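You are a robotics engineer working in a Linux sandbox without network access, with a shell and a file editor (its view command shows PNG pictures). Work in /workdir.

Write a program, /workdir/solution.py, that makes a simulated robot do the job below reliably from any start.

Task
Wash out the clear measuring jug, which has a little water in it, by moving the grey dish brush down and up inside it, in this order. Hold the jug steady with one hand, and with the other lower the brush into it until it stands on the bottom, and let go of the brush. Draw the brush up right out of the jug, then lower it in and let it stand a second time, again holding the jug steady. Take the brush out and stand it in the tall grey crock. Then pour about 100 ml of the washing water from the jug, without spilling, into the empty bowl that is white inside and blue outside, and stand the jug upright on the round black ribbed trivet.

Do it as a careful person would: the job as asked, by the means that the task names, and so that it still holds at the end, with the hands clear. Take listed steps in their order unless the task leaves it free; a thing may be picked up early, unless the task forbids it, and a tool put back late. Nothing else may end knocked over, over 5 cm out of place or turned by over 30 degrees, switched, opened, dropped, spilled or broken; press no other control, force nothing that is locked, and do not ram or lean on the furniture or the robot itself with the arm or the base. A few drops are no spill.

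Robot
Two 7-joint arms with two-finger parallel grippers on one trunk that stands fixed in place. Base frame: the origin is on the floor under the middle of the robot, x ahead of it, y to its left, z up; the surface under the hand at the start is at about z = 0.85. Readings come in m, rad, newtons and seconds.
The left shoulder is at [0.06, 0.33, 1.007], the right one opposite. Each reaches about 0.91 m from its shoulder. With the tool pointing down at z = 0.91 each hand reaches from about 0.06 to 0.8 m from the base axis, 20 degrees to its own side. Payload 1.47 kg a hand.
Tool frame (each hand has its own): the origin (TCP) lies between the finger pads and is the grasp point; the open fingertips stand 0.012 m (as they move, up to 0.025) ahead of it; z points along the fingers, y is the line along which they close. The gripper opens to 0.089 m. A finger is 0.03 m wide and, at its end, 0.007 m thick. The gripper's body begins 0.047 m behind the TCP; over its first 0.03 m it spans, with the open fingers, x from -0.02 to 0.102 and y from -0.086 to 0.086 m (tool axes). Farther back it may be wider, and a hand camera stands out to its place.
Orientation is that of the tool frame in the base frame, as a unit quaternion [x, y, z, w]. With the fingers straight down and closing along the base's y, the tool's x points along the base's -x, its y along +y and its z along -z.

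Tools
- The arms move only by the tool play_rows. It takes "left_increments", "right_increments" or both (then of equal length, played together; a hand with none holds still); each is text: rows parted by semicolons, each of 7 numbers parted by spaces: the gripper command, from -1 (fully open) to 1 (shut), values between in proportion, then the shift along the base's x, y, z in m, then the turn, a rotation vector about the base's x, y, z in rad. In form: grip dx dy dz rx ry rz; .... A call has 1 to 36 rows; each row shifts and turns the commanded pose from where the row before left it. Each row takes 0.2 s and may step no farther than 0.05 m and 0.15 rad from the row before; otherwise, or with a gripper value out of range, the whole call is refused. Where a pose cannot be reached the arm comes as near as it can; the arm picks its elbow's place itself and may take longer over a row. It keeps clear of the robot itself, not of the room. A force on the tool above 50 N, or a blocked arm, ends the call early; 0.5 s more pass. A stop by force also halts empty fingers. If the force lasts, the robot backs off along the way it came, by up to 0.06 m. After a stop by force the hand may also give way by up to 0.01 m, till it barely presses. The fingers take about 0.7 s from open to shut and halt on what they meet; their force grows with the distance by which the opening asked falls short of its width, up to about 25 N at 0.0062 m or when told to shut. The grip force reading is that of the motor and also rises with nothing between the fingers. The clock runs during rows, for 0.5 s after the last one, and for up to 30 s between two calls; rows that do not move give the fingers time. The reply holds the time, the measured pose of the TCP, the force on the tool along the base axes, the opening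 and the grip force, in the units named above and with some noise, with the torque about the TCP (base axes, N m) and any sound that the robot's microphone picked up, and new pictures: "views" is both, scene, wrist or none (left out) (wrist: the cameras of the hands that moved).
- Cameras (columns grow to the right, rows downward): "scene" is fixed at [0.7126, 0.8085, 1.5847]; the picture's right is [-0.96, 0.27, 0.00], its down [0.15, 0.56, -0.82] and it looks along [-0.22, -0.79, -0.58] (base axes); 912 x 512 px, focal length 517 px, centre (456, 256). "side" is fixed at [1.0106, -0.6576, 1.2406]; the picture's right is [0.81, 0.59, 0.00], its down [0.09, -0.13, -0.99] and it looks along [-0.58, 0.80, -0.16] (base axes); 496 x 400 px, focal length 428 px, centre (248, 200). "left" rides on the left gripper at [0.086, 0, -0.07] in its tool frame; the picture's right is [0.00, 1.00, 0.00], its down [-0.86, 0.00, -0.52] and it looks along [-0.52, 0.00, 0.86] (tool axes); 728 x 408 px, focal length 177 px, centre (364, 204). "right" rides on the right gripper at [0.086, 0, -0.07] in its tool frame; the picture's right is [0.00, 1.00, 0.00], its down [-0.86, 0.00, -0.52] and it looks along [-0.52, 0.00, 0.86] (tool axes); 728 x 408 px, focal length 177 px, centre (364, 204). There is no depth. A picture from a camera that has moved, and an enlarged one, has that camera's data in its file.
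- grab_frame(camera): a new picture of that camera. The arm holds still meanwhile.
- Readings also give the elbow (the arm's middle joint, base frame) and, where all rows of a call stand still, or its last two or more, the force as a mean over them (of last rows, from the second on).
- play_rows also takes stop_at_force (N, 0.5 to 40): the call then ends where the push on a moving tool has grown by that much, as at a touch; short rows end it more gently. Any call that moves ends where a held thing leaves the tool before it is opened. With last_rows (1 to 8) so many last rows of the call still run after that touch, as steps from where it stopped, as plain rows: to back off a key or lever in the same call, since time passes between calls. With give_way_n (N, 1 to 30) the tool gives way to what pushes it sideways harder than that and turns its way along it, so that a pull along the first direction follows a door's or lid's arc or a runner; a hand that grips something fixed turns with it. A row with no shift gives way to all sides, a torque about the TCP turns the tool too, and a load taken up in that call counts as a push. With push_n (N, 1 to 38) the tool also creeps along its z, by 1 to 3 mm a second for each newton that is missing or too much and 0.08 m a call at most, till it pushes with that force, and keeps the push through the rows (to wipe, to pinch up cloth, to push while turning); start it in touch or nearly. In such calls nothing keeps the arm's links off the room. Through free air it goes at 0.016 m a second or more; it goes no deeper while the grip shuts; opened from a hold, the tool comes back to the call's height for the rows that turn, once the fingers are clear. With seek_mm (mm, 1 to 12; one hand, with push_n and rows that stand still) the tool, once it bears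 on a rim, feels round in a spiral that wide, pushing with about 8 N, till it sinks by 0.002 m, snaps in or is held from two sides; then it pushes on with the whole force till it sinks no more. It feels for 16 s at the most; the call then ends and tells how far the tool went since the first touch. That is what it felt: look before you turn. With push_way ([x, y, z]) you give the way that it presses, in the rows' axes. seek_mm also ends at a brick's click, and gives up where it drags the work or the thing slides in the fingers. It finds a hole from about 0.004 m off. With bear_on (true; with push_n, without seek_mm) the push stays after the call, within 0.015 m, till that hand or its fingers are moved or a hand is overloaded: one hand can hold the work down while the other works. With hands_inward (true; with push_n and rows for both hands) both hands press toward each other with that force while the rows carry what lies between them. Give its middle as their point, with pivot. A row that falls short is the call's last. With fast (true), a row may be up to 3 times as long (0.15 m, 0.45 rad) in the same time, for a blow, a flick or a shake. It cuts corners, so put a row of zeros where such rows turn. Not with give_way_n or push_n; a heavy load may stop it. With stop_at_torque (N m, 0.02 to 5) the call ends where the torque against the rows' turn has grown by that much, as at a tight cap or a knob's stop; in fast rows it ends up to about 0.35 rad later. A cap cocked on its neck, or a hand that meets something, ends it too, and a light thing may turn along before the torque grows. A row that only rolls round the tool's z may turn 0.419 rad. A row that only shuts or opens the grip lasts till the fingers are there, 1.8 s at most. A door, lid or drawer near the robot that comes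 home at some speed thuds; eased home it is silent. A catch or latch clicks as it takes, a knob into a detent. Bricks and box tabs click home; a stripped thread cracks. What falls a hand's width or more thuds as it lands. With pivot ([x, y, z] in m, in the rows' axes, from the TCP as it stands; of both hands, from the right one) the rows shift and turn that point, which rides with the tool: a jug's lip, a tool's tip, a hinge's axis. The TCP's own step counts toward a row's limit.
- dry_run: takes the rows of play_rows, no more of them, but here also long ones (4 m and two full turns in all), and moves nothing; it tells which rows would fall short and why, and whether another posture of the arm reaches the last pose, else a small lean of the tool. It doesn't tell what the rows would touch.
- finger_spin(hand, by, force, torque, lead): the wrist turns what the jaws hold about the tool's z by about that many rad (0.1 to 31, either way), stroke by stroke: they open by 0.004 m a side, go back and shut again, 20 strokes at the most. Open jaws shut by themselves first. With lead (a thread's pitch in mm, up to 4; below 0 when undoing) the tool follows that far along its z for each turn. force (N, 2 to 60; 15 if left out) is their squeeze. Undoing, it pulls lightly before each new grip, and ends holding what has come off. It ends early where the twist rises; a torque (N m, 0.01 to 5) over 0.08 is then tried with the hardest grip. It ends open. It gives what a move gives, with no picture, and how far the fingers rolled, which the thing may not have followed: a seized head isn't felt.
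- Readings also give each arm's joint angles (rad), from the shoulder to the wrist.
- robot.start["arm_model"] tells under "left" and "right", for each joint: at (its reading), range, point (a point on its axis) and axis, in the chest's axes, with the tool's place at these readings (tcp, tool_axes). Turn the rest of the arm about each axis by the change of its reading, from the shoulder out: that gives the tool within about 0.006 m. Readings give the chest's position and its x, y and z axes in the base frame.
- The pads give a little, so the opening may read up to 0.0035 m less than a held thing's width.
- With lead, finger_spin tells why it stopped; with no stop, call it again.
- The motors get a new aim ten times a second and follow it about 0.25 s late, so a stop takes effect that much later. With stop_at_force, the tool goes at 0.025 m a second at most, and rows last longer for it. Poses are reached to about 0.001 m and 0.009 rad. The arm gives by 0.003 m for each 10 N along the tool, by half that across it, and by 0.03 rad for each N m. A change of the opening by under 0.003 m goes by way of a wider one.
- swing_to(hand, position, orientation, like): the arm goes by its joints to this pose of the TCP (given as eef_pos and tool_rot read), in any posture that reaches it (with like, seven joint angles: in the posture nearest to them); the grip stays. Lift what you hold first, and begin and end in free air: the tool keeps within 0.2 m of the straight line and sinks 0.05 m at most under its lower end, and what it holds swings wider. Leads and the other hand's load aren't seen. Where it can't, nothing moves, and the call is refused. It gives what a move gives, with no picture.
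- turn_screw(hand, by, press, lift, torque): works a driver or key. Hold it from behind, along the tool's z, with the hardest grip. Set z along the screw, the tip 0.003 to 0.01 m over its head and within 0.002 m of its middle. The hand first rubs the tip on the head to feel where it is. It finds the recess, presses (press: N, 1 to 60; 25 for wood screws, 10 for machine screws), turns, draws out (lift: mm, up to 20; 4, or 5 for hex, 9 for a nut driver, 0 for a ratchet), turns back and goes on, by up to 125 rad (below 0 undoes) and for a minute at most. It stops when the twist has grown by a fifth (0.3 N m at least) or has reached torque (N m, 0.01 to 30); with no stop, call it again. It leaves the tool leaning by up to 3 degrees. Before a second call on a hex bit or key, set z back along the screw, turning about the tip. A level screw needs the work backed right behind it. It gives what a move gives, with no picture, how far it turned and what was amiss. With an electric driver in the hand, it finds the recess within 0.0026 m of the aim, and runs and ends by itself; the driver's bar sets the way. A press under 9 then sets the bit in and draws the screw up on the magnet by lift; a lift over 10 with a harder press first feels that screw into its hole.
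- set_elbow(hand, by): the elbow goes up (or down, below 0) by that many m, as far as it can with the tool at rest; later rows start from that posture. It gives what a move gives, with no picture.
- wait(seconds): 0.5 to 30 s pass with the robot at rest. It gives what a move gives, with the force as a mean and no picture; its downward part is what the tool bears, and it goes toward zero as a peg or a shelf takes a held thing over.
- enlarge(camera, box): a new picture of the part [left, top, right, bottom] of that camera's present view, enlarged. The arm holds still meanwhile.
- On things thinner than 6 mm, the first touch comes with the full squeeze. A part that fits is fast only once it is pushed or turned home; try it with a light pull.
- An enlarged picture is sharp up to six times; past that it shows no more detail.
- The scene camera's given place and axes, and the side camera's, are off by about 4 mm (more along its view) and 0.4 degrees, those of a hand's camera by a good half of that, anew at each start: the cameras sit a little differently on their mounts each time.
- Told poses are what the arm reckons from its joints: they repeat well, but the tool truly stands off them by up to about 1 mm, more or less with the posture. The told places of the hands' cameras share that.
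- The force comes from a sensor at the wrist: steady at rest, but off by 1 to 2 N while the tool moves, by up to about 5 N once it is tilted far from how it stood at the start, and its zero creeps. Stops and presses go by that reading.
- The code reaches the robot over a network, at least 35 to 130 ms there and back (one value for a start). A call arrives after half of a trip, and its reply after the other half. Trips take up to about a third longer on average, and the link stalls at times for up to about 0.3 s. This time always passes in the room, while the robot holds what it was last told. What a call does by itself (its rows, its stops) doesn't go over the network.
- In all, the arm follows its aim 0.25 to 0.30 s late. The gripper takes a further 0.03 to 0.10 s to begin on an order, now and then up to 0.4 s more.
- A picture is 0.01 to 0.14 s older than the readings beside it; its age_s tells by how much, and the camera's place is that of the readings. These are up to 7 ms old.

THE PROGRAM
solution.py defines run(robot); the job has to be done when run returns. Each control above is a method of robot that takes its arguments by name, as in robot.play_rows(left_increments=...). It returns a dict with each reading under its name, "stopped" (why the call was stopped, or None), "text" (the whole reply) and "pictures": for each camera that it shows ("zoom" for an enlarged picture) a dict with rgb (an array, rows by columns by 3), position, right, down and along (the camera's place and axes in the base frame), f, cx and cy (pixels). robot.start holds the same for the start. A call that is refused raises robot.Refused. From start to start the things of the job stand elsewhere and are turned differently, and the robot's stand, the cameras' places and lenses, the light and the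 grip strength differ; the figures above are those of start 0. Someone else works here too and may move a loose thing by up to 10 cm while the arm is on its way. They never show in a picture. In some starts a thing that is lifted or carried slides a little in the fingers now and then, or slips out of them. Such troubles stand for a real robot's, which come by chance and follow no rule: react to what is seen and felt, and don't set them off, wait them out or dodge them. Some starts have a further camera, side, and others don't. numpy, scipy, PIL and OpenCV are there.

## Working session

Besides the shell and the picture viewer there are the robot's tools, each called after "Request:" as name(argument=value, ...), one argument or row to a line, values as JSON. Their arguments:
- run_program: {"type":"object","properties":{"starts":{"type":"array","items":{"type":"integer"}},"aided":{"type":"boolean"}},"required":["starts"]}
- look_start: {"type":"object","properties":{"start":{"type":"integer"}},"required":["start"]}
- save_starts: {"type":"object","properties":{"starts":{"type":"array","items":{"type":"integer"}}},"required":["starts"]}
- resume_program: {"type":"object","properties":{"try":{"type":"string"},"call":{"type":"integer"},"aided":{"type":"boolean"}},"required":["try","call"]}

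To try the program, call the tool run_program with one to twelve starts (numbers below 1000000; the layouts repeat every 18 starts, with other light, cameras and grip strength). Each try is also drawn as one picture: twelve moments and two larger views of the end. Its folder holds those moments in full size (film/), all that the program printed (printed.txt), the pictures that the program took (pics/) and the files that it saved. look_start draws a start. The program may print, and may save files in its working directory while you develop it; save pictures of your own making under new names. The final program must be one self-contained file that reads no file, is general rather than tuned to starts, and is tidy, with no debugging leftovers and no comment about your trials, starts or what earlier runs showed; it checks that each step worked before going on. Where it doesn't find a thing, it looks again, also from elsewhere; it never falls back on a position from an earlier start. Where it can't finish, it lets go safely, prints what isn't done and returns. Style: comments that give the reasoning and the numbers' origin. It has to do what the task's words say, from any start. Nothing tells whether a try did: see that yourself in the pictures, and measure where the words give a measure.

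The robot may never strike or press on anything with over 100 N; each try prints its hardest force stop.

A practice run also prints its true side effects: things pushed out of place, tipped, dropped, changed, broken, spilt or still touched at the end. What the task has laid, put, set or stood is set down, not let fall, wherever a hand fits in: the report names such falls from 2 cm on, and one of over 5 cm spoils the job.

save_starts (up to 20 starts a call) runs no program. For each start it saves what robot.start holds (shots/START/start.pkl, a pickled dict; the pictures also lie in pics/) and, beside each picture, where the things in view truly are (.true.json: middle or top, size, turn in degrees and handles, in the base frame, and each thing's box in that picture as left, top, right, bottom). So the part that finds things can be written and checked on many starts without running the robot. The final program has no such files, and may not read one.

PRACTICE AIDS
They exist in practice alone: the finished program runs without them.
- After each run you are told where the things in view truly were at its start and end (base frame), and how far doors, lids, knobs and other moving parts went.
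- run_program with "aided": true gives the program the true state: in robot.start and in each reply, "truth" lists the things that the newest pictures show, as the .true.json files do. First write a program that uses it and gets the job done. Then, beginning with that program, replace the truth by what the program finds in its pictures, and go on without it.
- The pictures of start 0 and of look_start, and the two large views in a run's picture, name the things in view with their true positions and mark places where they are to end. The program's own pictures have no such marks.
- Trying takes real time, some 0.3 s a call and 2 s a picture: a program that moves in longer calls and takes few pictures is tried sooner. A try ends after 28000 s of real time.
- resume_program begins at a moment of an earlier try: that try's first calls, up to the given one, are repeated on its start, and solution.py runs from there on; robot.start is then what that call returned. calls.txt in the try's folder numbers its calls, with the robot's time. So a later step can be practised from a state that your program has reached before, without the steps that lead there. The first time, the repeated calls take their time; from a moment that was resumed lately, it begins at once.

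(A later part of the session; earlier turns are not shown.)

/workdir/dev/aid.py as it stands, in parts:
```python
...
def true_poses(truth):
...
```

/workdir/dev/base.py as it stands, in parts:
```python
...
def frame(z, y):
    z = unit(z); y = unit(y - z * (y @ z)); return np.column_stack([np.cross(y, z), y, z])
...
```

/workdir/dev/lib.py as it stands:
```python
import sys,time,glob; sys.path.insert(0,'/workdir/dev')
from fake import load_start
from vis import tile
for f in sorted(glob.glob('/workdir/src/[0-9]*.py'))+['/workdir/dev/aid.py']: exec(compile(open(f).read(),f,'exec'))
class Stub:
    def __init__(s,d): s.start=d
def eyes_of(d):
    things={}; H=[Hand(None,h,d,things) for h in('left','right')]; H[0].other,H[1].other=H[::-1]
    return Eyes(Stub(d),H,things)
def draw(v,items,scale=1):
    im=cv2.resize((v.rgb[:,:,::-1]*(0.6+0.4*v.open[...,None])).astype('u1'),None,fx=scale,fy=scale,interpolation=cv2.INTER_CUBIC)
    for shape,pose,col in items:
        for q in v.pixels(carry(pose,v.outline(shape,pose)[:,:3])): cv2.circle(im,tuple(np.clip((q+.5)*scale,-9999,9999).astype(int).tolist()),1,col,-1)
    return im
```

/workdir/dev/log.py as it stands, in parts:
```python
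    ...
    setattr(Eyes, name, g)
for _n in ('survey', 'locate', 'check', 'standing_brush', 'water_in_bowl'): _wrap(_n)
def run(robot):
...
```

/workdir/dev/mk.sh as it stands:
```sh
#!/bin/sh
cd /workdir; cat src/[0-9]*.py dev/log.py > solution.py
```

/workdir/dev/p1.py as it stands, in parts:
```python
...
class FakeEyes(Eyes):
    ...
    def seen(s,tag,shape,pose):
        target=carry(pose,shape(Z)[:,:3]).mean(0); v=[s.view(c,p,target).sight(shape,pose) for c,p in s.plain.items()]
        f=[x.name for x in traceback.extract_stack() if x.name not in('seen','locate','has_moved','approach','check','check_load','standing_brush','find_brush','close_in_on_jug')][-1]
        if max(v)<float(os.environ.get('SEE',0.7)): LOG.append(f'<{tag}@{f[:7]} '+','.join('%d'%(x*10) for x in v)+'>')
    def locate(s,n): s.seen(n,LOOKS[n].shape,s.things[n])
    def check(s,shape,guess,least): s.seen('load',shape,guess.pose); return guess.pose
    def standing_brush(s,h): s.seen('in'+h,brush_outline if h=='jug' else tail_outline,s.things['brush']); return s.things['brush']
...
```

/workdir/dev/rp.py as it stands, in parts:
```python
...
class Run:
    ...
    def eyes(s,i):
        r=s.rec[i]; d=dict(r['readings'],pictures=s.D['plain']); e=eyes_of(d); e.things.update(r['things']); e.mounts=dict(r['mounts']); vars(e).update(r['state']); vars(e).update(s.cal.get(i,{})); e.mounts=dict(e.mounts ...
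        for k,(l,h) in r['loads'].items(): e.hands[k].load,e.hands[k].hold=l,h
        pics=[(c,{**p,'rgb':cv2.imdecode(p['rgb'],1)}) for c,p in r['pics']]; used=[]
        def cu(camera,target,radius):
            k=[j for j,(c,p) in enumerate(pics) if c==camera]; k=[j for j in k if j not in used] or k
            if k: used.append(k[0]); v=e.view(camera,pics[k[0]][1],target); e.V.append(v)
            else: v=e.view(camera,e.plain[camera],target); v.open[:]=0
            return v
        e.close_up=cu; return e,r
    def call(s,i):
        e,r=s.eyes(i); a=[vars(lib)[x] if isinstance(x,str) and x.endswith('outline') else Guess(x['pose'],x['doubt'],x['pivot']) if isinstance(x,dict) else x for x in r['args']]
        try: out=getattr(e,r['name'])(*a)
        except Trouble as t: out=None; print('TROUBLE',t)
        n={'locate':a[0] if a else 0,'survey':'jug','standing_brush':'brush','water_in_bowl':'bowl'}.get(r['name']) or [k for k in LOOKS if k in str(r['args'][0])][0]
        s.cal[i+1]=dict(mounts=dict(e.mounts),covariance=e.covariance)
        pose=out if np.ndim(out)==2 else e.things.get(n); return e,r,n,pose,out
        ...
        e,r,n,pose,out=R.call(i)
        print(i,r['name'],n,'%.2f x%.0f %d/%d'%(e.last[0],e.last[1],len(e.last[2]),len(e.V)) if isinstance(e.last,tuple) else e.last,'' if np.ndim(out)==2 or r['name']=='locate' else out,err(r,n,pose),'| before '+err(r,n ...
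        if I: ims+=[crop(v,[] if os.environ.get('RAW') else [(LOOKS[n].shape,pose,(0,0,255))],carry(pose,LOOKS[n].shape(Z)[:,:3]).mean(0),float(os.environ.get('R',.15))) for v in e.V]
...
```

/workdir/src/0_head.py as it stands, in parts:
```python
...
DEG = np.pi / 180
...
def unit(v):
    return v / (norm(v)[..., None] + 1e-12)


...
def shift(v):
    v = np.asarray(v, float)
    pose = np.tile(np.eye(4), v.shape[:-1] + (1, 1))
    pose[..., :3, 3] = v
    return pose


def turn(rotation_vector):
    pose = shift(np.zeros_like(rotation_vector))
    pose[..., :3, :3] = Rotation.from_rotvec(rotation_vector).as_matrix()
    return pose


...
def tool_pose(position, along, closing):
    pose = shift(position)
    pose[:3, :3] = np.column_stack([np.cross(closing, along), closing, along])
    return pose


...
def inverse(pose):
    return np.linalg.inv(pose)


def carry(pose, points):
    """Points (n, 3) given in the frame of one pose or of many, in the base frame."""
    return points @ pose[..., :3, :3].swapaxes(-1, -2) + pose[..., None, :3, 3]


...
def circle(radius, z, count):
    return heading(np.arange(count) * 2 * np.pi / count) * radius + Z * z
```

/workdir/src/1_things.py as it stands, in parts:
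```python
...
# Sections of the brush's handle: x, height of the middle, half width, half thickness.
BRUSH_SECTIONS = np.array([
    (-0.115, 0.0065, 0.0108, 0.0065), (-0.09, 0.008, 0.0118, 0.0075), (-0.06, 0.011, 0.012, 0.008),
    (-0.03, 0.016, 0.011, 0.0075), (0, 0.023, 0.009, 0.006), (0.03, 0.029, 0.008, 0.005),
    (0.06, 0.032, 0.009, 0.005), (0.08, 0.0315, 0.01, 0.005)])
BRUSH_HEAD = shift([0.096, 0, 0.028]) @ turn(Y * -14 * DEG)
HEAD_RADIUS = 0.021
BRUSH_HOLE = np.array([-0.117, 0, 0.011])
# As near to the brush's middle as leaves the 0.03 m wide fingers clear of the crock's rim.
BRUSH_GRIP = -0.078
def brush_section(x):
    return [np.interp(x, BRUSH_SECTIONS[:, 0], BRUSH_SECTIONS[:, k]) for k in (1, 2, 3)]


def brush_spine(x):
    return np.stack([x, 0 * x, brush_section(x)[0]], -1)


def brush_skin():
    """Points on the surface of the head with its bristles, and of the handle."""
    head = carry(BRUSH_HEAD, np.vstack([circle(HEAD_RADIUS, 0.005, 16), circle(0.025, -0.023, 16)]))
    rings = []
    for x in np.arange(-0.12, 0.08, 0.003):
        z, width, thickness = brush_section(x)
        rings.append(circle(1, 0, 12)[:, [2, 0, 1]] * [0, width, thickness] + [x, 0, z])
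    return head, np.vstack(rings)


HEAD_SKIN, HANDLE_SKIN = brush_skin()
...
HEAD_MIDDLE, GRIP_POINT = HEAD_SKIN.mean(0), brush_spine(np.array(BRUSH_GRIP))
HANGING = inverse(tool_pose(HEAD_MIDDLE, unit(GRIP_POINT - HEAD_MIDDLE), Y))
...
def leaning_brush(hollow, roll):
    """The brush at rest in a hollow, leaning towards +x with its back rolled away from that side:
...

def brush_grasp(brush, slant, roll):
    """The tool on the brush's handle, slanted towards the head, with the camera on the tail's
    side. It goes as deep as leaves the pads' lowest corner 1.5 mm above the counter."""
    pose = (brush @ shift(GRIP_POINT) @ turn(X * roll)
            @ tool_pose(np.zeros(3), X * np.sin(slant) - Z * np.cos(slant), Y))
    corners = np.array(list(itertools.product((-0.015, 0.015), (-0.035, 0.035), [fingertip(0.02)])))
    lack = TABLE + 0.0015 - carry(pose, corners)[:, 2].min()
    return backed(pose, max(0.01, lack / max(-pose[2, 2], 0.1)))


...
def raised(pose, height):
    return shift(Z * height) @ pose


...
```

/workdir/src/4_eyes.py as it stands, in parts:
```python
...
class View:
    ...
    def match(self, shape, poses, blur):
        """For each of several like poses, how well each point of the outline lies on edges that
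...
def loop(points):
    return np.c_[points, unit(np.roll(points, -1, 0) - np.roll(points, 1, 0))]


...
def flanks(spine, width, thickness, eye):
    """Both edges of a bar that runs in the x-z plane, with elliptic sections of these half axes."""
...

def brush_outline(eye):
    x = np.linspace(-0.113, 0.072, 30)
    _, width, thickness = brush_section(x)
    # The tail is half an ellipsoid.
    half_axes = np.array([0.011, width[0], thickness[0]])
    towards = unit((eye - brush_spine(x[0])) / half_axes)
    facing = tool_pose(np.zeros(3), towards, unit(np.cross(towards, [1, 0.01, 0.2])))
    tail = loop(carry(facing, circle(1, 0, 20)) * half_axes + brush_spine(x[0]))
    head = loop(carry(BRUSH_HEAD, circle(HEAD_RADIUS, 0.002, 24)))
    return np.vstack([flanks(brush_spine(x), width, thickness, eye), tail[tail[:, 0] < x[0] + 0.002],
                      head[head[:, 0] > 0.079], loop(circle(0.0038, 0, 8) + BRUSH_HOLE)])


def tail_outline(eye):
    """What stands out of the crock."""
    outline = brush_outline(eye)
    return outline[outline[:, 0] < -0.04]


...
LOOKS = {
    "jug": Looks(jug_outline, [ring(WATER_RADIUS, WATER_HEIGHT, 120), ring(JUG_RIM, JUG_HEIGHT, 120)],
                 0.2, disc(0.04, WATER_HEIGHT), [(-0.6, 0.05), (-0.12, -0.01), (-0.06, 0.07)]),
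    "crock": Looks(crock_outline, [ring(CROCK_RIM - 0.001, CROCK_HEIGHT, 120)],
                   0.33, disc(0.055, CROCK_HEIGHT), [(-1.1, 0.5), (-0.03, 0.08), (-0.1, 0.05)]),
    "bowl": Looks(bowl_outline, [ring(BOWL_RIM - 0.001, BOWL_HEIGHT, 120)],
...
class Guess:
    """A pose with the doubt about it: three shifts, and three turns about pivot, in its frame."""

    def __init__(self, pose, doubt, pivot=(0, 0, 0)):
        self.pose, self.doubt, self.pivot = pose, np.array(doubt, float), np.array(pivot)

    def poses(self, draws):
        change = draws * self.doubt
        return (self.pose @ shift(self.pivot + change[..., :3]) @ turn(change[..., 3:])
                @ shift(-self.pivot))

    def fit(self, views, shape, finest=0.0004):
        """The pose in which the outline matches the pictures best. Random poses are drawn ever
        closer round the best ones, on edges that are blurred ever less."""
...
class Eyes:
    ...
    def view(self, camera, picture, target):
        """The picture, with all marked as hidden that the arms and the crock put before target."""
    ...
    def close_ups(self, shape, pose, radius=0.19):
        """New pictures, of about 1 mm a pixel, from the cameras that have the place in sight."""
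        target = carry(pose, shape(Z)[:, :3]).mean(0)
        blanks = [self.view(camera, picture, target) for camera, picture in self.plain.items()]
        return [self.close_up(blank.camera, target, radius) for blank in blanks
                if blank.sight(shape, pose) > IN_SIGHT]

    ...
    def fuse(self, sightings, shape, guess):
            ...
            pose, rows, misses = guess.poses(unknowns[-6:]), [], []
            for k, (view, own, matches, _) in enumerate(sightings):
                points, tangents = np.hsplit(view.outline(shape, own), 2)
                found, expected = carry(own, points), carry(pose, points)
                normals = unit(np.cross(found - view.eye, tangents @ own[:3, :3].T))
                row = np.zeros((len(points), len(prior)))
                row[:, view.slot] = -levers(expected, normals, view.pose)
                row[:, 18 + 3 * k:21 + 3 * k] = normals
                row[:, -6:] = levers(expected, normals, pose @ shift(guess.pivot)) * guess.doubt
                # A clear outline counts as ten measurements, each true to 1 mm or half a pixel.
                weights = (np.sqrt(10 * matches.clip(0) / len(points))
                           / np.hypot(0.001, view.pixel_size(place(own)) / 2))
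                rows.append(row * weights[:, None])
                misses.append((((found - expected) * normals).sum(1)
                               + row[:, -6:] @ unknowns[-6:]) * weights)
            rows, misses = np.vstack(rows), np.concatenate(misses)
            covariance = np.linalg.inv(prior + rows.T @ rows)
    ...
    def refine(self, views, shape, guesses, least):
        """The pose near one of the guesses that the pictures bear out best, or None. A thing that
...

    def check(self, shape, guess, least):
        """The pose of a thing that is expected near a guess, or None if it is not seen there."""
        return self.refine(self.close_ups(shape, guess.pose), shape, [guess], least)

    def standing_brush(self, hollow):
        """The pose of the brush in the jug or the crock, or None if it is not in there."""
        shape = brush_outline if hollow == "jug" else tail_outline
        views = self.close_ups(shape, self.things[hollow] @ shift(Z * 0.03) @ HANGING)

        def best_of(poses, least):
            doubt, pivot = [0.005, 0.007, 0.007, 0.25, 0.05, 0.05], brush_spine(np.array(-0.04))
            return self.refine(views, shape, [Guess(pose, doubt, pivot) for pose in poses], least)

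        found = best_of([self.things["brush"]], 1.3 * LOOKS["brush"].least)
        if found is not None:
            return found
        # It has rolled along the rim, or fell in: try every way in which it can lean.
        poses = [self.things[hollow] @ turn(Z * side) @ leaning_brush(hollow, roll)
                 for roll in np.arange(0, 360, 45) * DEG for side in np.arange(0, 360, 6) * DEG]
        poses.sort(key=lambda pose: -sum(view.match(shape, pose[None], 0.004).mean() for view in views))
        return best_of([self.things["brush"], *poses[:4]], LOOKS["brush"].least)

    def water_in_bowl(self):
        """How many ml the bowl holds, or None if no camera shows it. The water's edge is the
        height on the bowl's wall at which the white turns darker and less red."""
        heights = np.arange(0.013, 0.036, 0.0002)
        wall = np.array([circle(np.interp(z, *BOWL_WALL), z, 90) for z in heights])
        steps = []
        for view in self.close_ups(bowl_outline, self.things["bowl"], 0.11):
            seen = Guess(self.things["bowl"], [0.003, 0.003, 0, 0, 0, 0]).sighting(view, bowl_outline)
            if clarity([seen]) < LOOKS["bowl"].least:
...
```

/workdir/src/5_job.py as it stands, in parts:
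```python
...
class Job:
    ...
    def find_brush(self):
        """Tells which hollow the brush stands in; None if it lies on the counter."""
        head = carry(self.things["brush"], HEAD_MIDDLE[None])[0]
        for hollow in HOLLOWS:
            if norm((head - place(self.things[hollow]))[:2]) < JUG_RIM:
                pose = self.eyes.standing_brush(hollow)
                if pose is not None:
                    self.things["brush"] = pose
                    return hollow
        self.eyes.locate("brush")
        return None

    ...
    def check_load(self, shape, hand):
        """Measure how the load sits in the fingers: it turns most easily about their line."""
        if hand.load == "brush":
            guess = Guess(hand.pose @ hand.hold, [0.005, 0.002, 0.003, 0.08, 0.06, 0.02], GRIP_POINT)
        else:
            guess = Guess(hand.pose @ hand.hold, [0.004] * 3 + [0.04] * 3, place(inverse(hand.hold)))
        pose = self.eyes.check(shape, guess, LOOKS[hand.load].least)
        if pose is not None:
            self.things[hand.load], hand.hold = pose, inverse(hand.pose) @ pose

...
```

View /workdir/view/z.png

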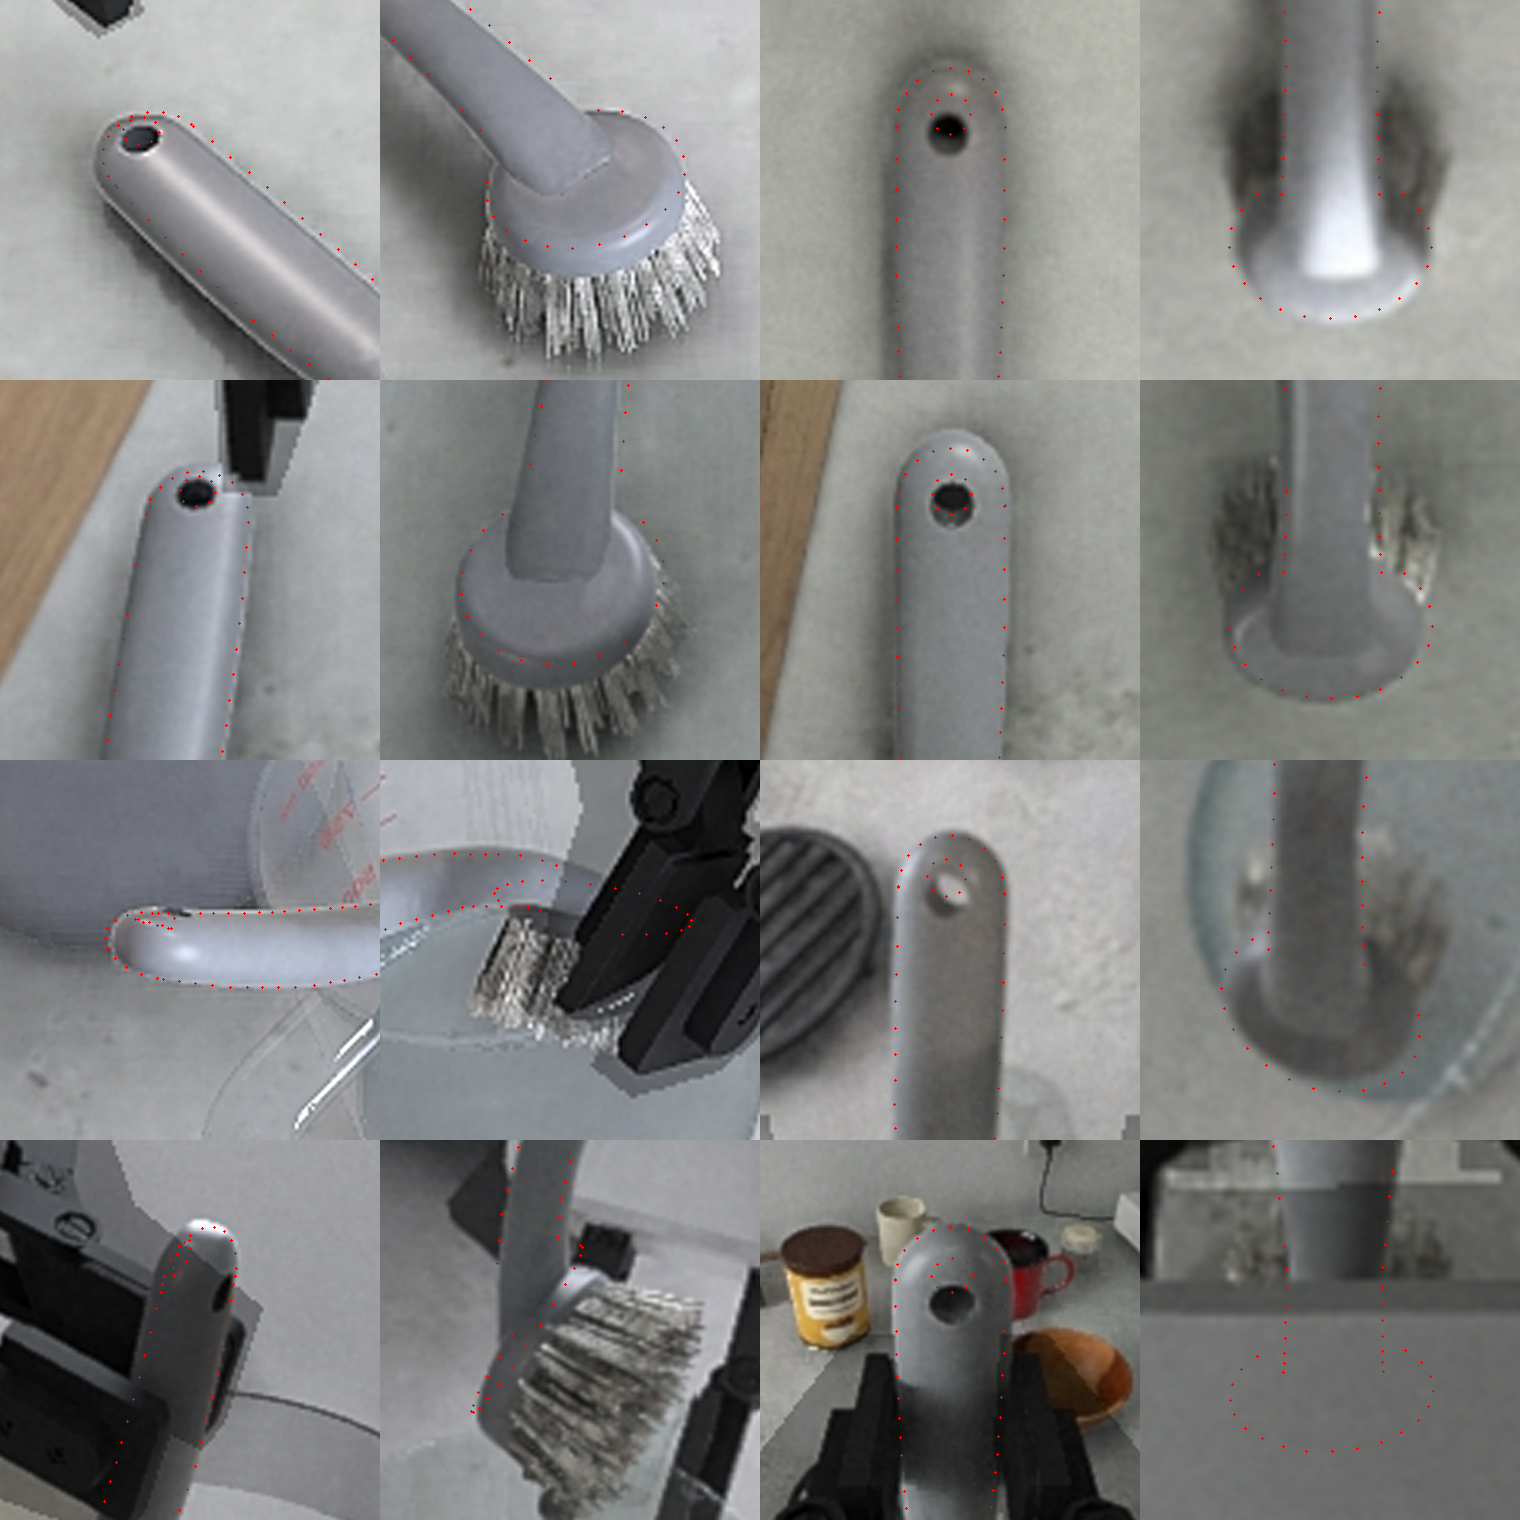

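```bash
cd /workdir/dev; export OMP_NUM_THREADS=1; cat > t5.py <<'E'
from rp import *
P=dict(hx=-.1135,hr=.0036,tl=.011,cx=.096,cz=.028,pitch=-.0140,R=.021,t=.003,br=.026,bl=.024)
S=BRUSH_SECTIONS.copy()
for k in range(8):
    for j,c in enumerate('zwt'): P[f'{c}{k}']=S[k,j+1]
def shape(eye):
    sec=lambda x:[np.interp(x,S[:,0],[P[f'{c}{k}'] for k in range(8)]) for c in 'zwt']
    sp=lambda x:np.stack([x,0*x,sec(x)[0]],-1)
    x=np.linspace(-0.113,0.072,30); _,width,thickness=sec(x)
    half_axes=np.array([P['tl'],width[0],thickness[0]]); towards=unit((eye-sp(x[0]))/half_axes)
    facing=tool_pose(np.zeros(3),towards,unit(np.cross(towards,[1,0.01,0.2])))
    tail=loop(carry(facing,circle(1,0,24))*half_axes+sp(x[0]))
    hole=loop(circle(P['hr'],np.sign(towards[2])*thickness[0],12)+sp(np.array(P['hx'])))
    H=shift([P['cx'],0,P['cz']])@turn(Y*P['pitch']*1000*DEG); l=unit(carry(inverse(H),eye[None])[0])
    c=circle(1,0,28); near=c@l
    head=loop(carry(H,c*P['R']-Z*P['t']*np.tanh(8*near*l[2])[:,None]))
    a,b=c*P['R']*.9-Z*P['t'],c*P['br']-Z*P['bl']; br=np.c_[carry(H,a*.3+b*.7),unit(carry(H,b)-carry(H,a))][near>0]
    return np.vstack([flanks(sp(x),width,thickness,eye),tail[tail[:,0]<x[0]+0.002],hole,head[head[:,0]>0.079],br])
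V=[]
for run in('008_start16','008_start3'):
    R=Run(run)
    for i,r in enumerate(R.rec):
        if (run,i) in(('008_start16',5),('008_start16',15),('008_start3',15),('008_start3',17),('008_start3',9),('008_start3',13),('008_start16',7),('008_start16',11)): continue
        if r['name']=='standing_brush' or (r['name']!='survey' and 'brush' in str(r['args'][:1])):
            R.cal[i]=R.cal[len(R.rec)]; e,r,n,pose,out=R.call(i); V+=[[s.view,s.pose] for s in e.last[2]]
lib.brush_outline=shape
def total(): return np.mean([v.match(shape,p[None],.0006).mean() for v,p in V])
print(len(V),total())
for it in range(5):
    for x in V: x[1]=Guess(x[1],[.001,.001,.001,.03,.006,.006]).fit([x[0]],shape)
    best=total()
    for k in P:
        for d in(.0008,-.0008,.0003,-.0003):
            P[k]+=d; t=total()
            if t>best+2e-4: best=t
            else: P[k]-=d
    print(best)
print({k:round(v*1000,1) for k,v in P.items()})
E
python3 t5.py
```

```text
34 0.3474693415383247
0.39313437677643276
0.40233274690325727
0.4057330104883926
0.4066590383224642
0.40745063382504165
{'hx': -113.5, 'hr': 3.9, 'tl': 11.8, 'cx': 96.3, 'cz': 28.0, 'pitch': -12.1, 'R': 20.7, 't': 3.0, 'br': 24.1, 'bl': 24.0, 'z0': np.float64(6.5), 'w0': np.float64(11.1), 't0': np.float64(6.8), 'z1': np.float64(8.0), 'w1': np.float64(12.6), 't1': np.float64(7.5), 'z2': np.float64(11.0), 'w2': np.float64(12.6), 't2': np.float64(8.0), 'z3': np.float64(16.0), 'w3': np.float64(11.6), 't3': np.float64(7.5), 'z4': np.float64(22.7), 'w4': np.float64(9.0), 't4': np.float64(6.8), 'z5': np.float64(29.0), 'w5': np.float64(7.7), 't5': np.float64(5.8), 'z6': np.float64(32.0), 'w6': np.float64(9.0), 't6': np.float64(5.0), 'z7': np.float64(31.5), 'w7': np.float64(10.0), 't7': np.float64(5.0)}
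```

```bash
cd /workdir; python3 - <<'E'
p='src/1_things.py'; s=open(p).read()
a=s.index('BRUSH_SECTIONS = '); b=s.index('# As near to the brush')
s=s[:a]+'''BRUSH_SECTIONS = np.array([
    (-0.115, 0.0065, 0.011, 0.007), (-0.09, 0.008, 0.0125, 0.0075), (-0.06, 0.011, 0.0125, 0.008),
    (-0.03, 0.016, 0.0115, 0.0075), (0, 0.023, 0.009, 0.0065), (0.03, 0.029, 0.008, 0.0055),
    (0.06, 0.032, 0.009, 0.005), (0.08, 0.0315, 0.01, 0.005)])
BRUSH_HEAD = shift([0.096, 0, 0.028]) @ turn(Y * -12 * DEG)
HEAD_RADIUS, BRISTLE_RADIUS, BRISTLE_LENGTH = 0.021, 0.025, 0.024
BRUSH_HOLE = np.array([-0.1135, 0, 0.0065])
'''+s[b:]
s=s.replace("circle(0.025, -0.023, 16)]))","\n                                        circle(BRISTLE_RADIUS, -BRISTLE_LENGTH, 16)]))").replace("16), \n","16),\n")
s=s.replace('''def brush_grasp(''','''def lying_brush(roll):
    """The brush rolled over on the counter, resting on its head and its tail."""
    rolled = turn(X * roll)
    head, tail = (carry(rolled, points)[:, 2].min() for points in (HEAD_SKIN, HANDLE_SKIN[:12]))
    pose = turn(Y * (head - tail) / (HEAD_MIDDLE - BRUSH_HOLE)[0]) @ rolled
    return raised(pose, -carry(pose, np.vstack([HEAD_SKIN, HANDLE_SKIN]))[:, 2].min())


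def brush_grasp(''')
open(p,'w').write(s)

p='src/4_eyes.py'; s=open(p).read()
a=s.index('def brush_outline'); b=s.index('def tail_outline')
s=s[:a]+'''def brush_head(eye):
    """The edge of the 0.006 m thick disc that stands out, and the bristles that face the eye."""
    towards, out = unit(carry(inverse(BRUSH_HEAD), eye[None])[0]), circle(1, 0, 28)
    facing = out @ towards
    edge = out * HEAD_RADIUS - Z * 0.003 * np.tanh(8 * facing * towards[2])[:, None]
    edge = loop(carry(BRUSH_HEAD, edge))
    roots = carry(BRUSH_HEAD, 0.9 * HEAD_RADIUS * out)
    tips = carry(BRUSH_HEAD, BRISTLE_RADIUS * out - Z * BRISTLE_LENGTH)
    bristles = np.c_[0.3 * roots + 0.7 * tips, unit(tips - roots)]
    return np.vstack([edge[edge[:, 0] > 0.079], bristles[facing > 0]])


def brush_outline(eye):
    x = np.linspace(BRUSH_HOLE[0], 0.072, 30)
    _, width, thickness = brush_section(x)
    # The tail is half an ellipsoid round the hole.
    half_axes = np.array([0.0115, width[0], thickness[0]])
    towards = unit((eye - BRUSH_HOLE) / half_axes)
    facing = tool_pose(np.zeros(3), towards, unit(np.cross(towards, [1, 0.01, 0.2])))
    tail = loop(carry(facing, circle(1, 0, 24)) * half_axes + BRUSH_HOLE)
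    hole = loop(circle(0.0039, np.sign(towards[2]) * thickness[0], 12) + BRUSH_HOLE)
    return np.vstack([flanks(brush_spine(x), width, thickness, eye),
                      tail[tail[:, 0] < x[0] + 0.002], hole, brush_head(eye)])


'''+s[b:]
s=s.replace('''    """A pose with the doubt about it: three shifts, and three turns about pivot, in its frame."""

    def __init__(self, pose, doubt, pivot=(0, 0, 0)):
        self.pose, self.doubt, self.pivot = pose, np.array(doubt, float), np.array(pivot)
''','''    """A thing's pose with the doubt about it: three shifts along, and three turns about, the
    axes of pivot, which is a pose in the thing's frame."""

    def __init__(self, pose, doubt, pivot=np.eye(4)):
        self.pose, self.doubt, self.pivot = pose, np.array(doubt, float), pivot
''').replace('''        return (self.pose @ shift(self.pivot + change[..., :3]) @ turn(change[..., 3:])
                @ shift(-self.pivot))''','''        return (self.pose @ self.pivot @ shift(change[..., :3]) @ turn(change[..., 3:])
                @ inverse(self.pivot))''').replace("pose @ shift(guess.pivot)","pose @ guess.pivot")
a=s.index('    def check'); b=s.index('    def standing_brush')
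s=s[:a]+'''    def load(self, side, shape):
        """The pose of what a hand carries, or None if it is not seen. Between the pads a thing
        can slide, and turn about the line along which they close; the round brush can roll."""
        hand = self.hands[side]
        doubt = [0.006, 0.001, 0.004, 0.15 if hand.load == "brush" else 0.03, 0.06, 0.025]
        guesses = [Guess(hand.pose @ turn(Y * sag * DEG) @ hand.hold, doubt, inverse(hand.hold))
                   for sag in (0, -9, 9, -18, 18)]
        views = self.close_ups(shape, guesses[0].pose)
        return self.refine(views, shape, guesses, LOOKS[hand.load].least)

'''+s[b:]
a=s.index('        def best_of'); b=s.index('    def water_in_bowl')
s=s[:a]+'''        # It may have rolled along the rim, or fallen in: try every way in which it can lean.
        poses = [self.things[hollow] @ turn(Z * side) @ leaning_brush(hollow, roll)
                 for roll in np.arange(0, 360, 45) * DEG for side in np.arange(0, 360, 8) * DEG]
        poses.sort(key=lambda pose: -sum(view.match(shape, pose[None], 0.004).mean() for view in views))
        guesses = [Guess(pose, [0.005, 0.007, 0.007, 0.25, 0.05, 0.05], shift(GRIP_POINT / 2))
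                   for pose in (self.things["brush"], *poses[:4])]
        return self.refine(views, shape, guesses, LOOKS["brush"].least)

'''+s[b:]
s=s.replace("@ HANGING)\n\n        # It may","@ HANGING)\n        # It may")
open(p,'w').write(s)

p='src/5_job.py'; s=open(p).read()
a=s.index('        """Measure how the load sits'); b=s.index('        if pose is not None:\n            self.things[hand.load]')
s=s[:a]+'''        pose = self.eyes.load(hand.name, shape)
'''+s[b:]
open(p,'w').write(s)
p='dev/rp.py'; s=open(p).read()
s=s.replace("e,r=s.eyes(i); a=[","""r=s.rec[i]
        if r['name']=='check': r['name']='load'; r['args']=['right' if 'brush' in r['args'][0] else 'left',r['args'][0]]
        if r['name']=='water_in_bowl' and '008' in s.dir: r['things']['bowl']=true_poses(s.rec[0]['truth'])['bowl']
        e,r=s.eyes(i); t0=time.time(); a=[""").replace("if k in str(r['args'][0])","if k in str(r['args'][1])").replace("        s.cal[i+1]=","        r['dt']=time.time()-t0; s.cal[i+1]=").replace("print(i,r['name'],n,","print(i,r['name'][:6],n,'%.1fs'%r['dt'],")
open(p,'w').write(s)
p='dev/log.py'; s=open(p).read(); s=s.replace("'check'","'load'"); open(p,'w').write(s)
p='dev/p1.py'; s=open(p).read(); s=s.replace("def check(s,shape,guess,least): s.seen('load',shape,guess.pose); return guess.pose","def load(s,side,shape): h=s.hands[side]; s.seen('load',shape,h.pose@h.hold); return h.pose@h.hold").replace("'check',","'load',").replace("'SEE',0.7","'SEE',0.45"); open(p,'w').write(s)
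E
cd dev; export OMP_NUM_THREADS=1; time (python3 rp.py 008_start3 > /tmp/a.txt 2>&1 & python3 rp.py 008_start16 > /tmp/b.txt 2>&1; wait); cat /tmp/a.txt /tmp/b.txt | sed 's/| before.*//; s/ tilt 0.0\/0//' | grep -v "locate [jct]"
```

```text
0 survey jug 7.5s 0.33 x13 3/3 None [-3 -1  0] yaw 89/89 
1 locate brush 1.3s 0.42 x2 3/3  [-3  2 -1] yaw -77/-77 
2 locate brush 1.2s 0.44 x4 3/3  [ 0  1 -1] yaw -77/-77 
3 locate brush 1.2s 0.43 x1 3/3  [-1  1 -1] yaw -73/-73 
4 locate brush 1.2s 0.41 x1 3/3  [-1  2 -1] yaw -73/-73 
7 load brush 1.2s 0.53 x1 2/2  [0 0 1] yaw -15/-16 tilt 91.8/93 
8 standi brush 2.3s 0.45 x1 3/3  [0 1 2] yaw 165/165 tilt 58.8/59 
9 standi brush 2.7s 0.45 x2 3/3  [0 1 2] yaw 165/165 tilt 59.1/59 
10 load brush 1.4s 0.42 x2 2/2  [ 1  2 -2] yaw -43/-43 tilt 96.0/97 
11 standi brush 2.3s 0.36 x1 2/2  [0 1 1] yaw 151/151 tilt 64.7/65 
13 standi brush 2.3s 0.37 x1 2/2  [0 1 0] yaw 150/151 tilt 63.6/65 
15 load brush 1.4s 0.37 x1 2/2  [  3  -2 -10] yaw -133/-116 tilt 95.4/98 
17 standi brush 1.2s 0.44 x2 2/2  [ 3  4 -6] yaw 98/100 tilt 69.1/69 
23 locate bowl 0.3s 0.78 x3 3/3  [ 0 -2  0] 
24 load jug 2.7s 0.43 x2 2/2  [-1 -4 -1] yaw 98/97 tilt 1.0/1 
25 locate bowl 0.3s 0.82 x1 3/3  [ 1 -1  0] 
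26 load jug 2.7s 0.30 x2 2/2  [ 0 -3  4] yaw 100/98 tilt 64.6/60 
27 water_ bowl 0.2s 0.04465324760242632 34.03150004548795 [0 0 0] 
28 water_ bowl 0.2s 0.04838073250669869 80.96829516184218 [0 0 0] 
29 water_ bowl 0.2s 0.049847062128894726 90.59464383261745 [0 0 0] 
30 water_ bowl 0.2s 0.044664591739052226 121.93272546202016 [0 0 0] 
31 load jug 2.5s 0.39 x4 2/2  [ 0 -2 -1] yaw 96/96 tilt 2.4/2 
0 survey jug 8.1s 0.39 x16 3/3 None [-4 -1  0] yaw 1/2 
1 locate brush 1.2s 0.56 x3 2/3  [ 0 -1 -1] yaw 78/78 
2 locate brush 1.2s 0.56 x2 2/3  [ 1 -1 -1] yaw 78/78 
5 load brush 1.3s 0.50 x1 2/2  [0 1 4] yaw -155/-153 tilt 83.9/84 
6 standi brush 2.3s 0.50 x2 3/3  [0 1 4] yaw 176/177 tilt 62.5/62 
7 standi brush 2.3s 0.50 x2 3/3  [0 0 4] yaw 176/177 tilt 62.5/62 
8 load brush 1.4s 0.51 x3 1/2  [-4 -2 -7] yaw -20/24 tilt 91.3/95 
9 standi brush 2.8s 0.50 x6 3/3  [-1  1  2] yaw 154/153 tilt 68.4/69 
11 standi brush 2.7s 0.48 x4 3/3  [-1  1  1] yaw 154/153 tilt 68.2/69 
13 load brush 1.4s 0.48 x1 1/2  [-3 -2 -2] yaw -86/-4 tilt 90.8/93 
15 standi brush 0.6s 0.59 x1 1/1  [-14   9   2] yaw 174/165 tilt 81.8/63 
18 locate bowl 0.2s 0.76 x1 3/3  [ 0 -2  0] 
19 load jug 2.3s 0.44 x3 2/2  [-1  0 -2] yaw 100/100 tilt 0.8/1 
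20 locate bowl 0.2s 0.81 x0 2/2  [ 1 -2  0] 
21 load jug 2.5s 0.36 x7 2/2  [-1 -2  1] yaw 100/100 tilt 59.9/59 
22 water_ bowl 0.2s 0.03861694325457562 50.68399184130742 [0 0 0] 
23 water_ bowl 0.1s 0.038433955149217075 85.67836152179163 [0 0 0] 
24 water_ bowl 0.1s 0.047195930480957014 96.91217930884183 [0 0 0] 
25 load jug 2.5s 0.34 x3 2/2  [-2 -1 -2] yaw 100/100 tilt 0.8/1 
real	0m43.830s
user	1m21.197s
sys	0m1.923s
```

```bash
cd /workdir; ls; ls src dev runs; wc -l src/*
```

```text
dev
pics
runs
shots
solution.py
src
start0
view
dev:
aid.py
base.py
e1.py
e2.py
e3.py
e4.py
fake.py
fitik.py
kin.py
lib.py
log.py
mk.sh
old_eyes.txt
ov.py
p1.py
rp.py
t0.py
t1.py
t2.py
t3.py
t4.py
t5.py
v1.py
v2.py
v3.py
vis.py

runs:
002_start8
003_start8
004_start9
005_start8
005_start9
006_start9
008_start16
008_start3

src:
0_head.py
1_things.py
2_arm.py
3_hand.py
4_eyes.py
5_job.py
  117 src/0_head.py
  151 src/1_things.py
  115 src/2_arm.py
  326 src/3_hand.py
  569 src/4_eyes.py
  466 src/5_job.py
 1744 total
```

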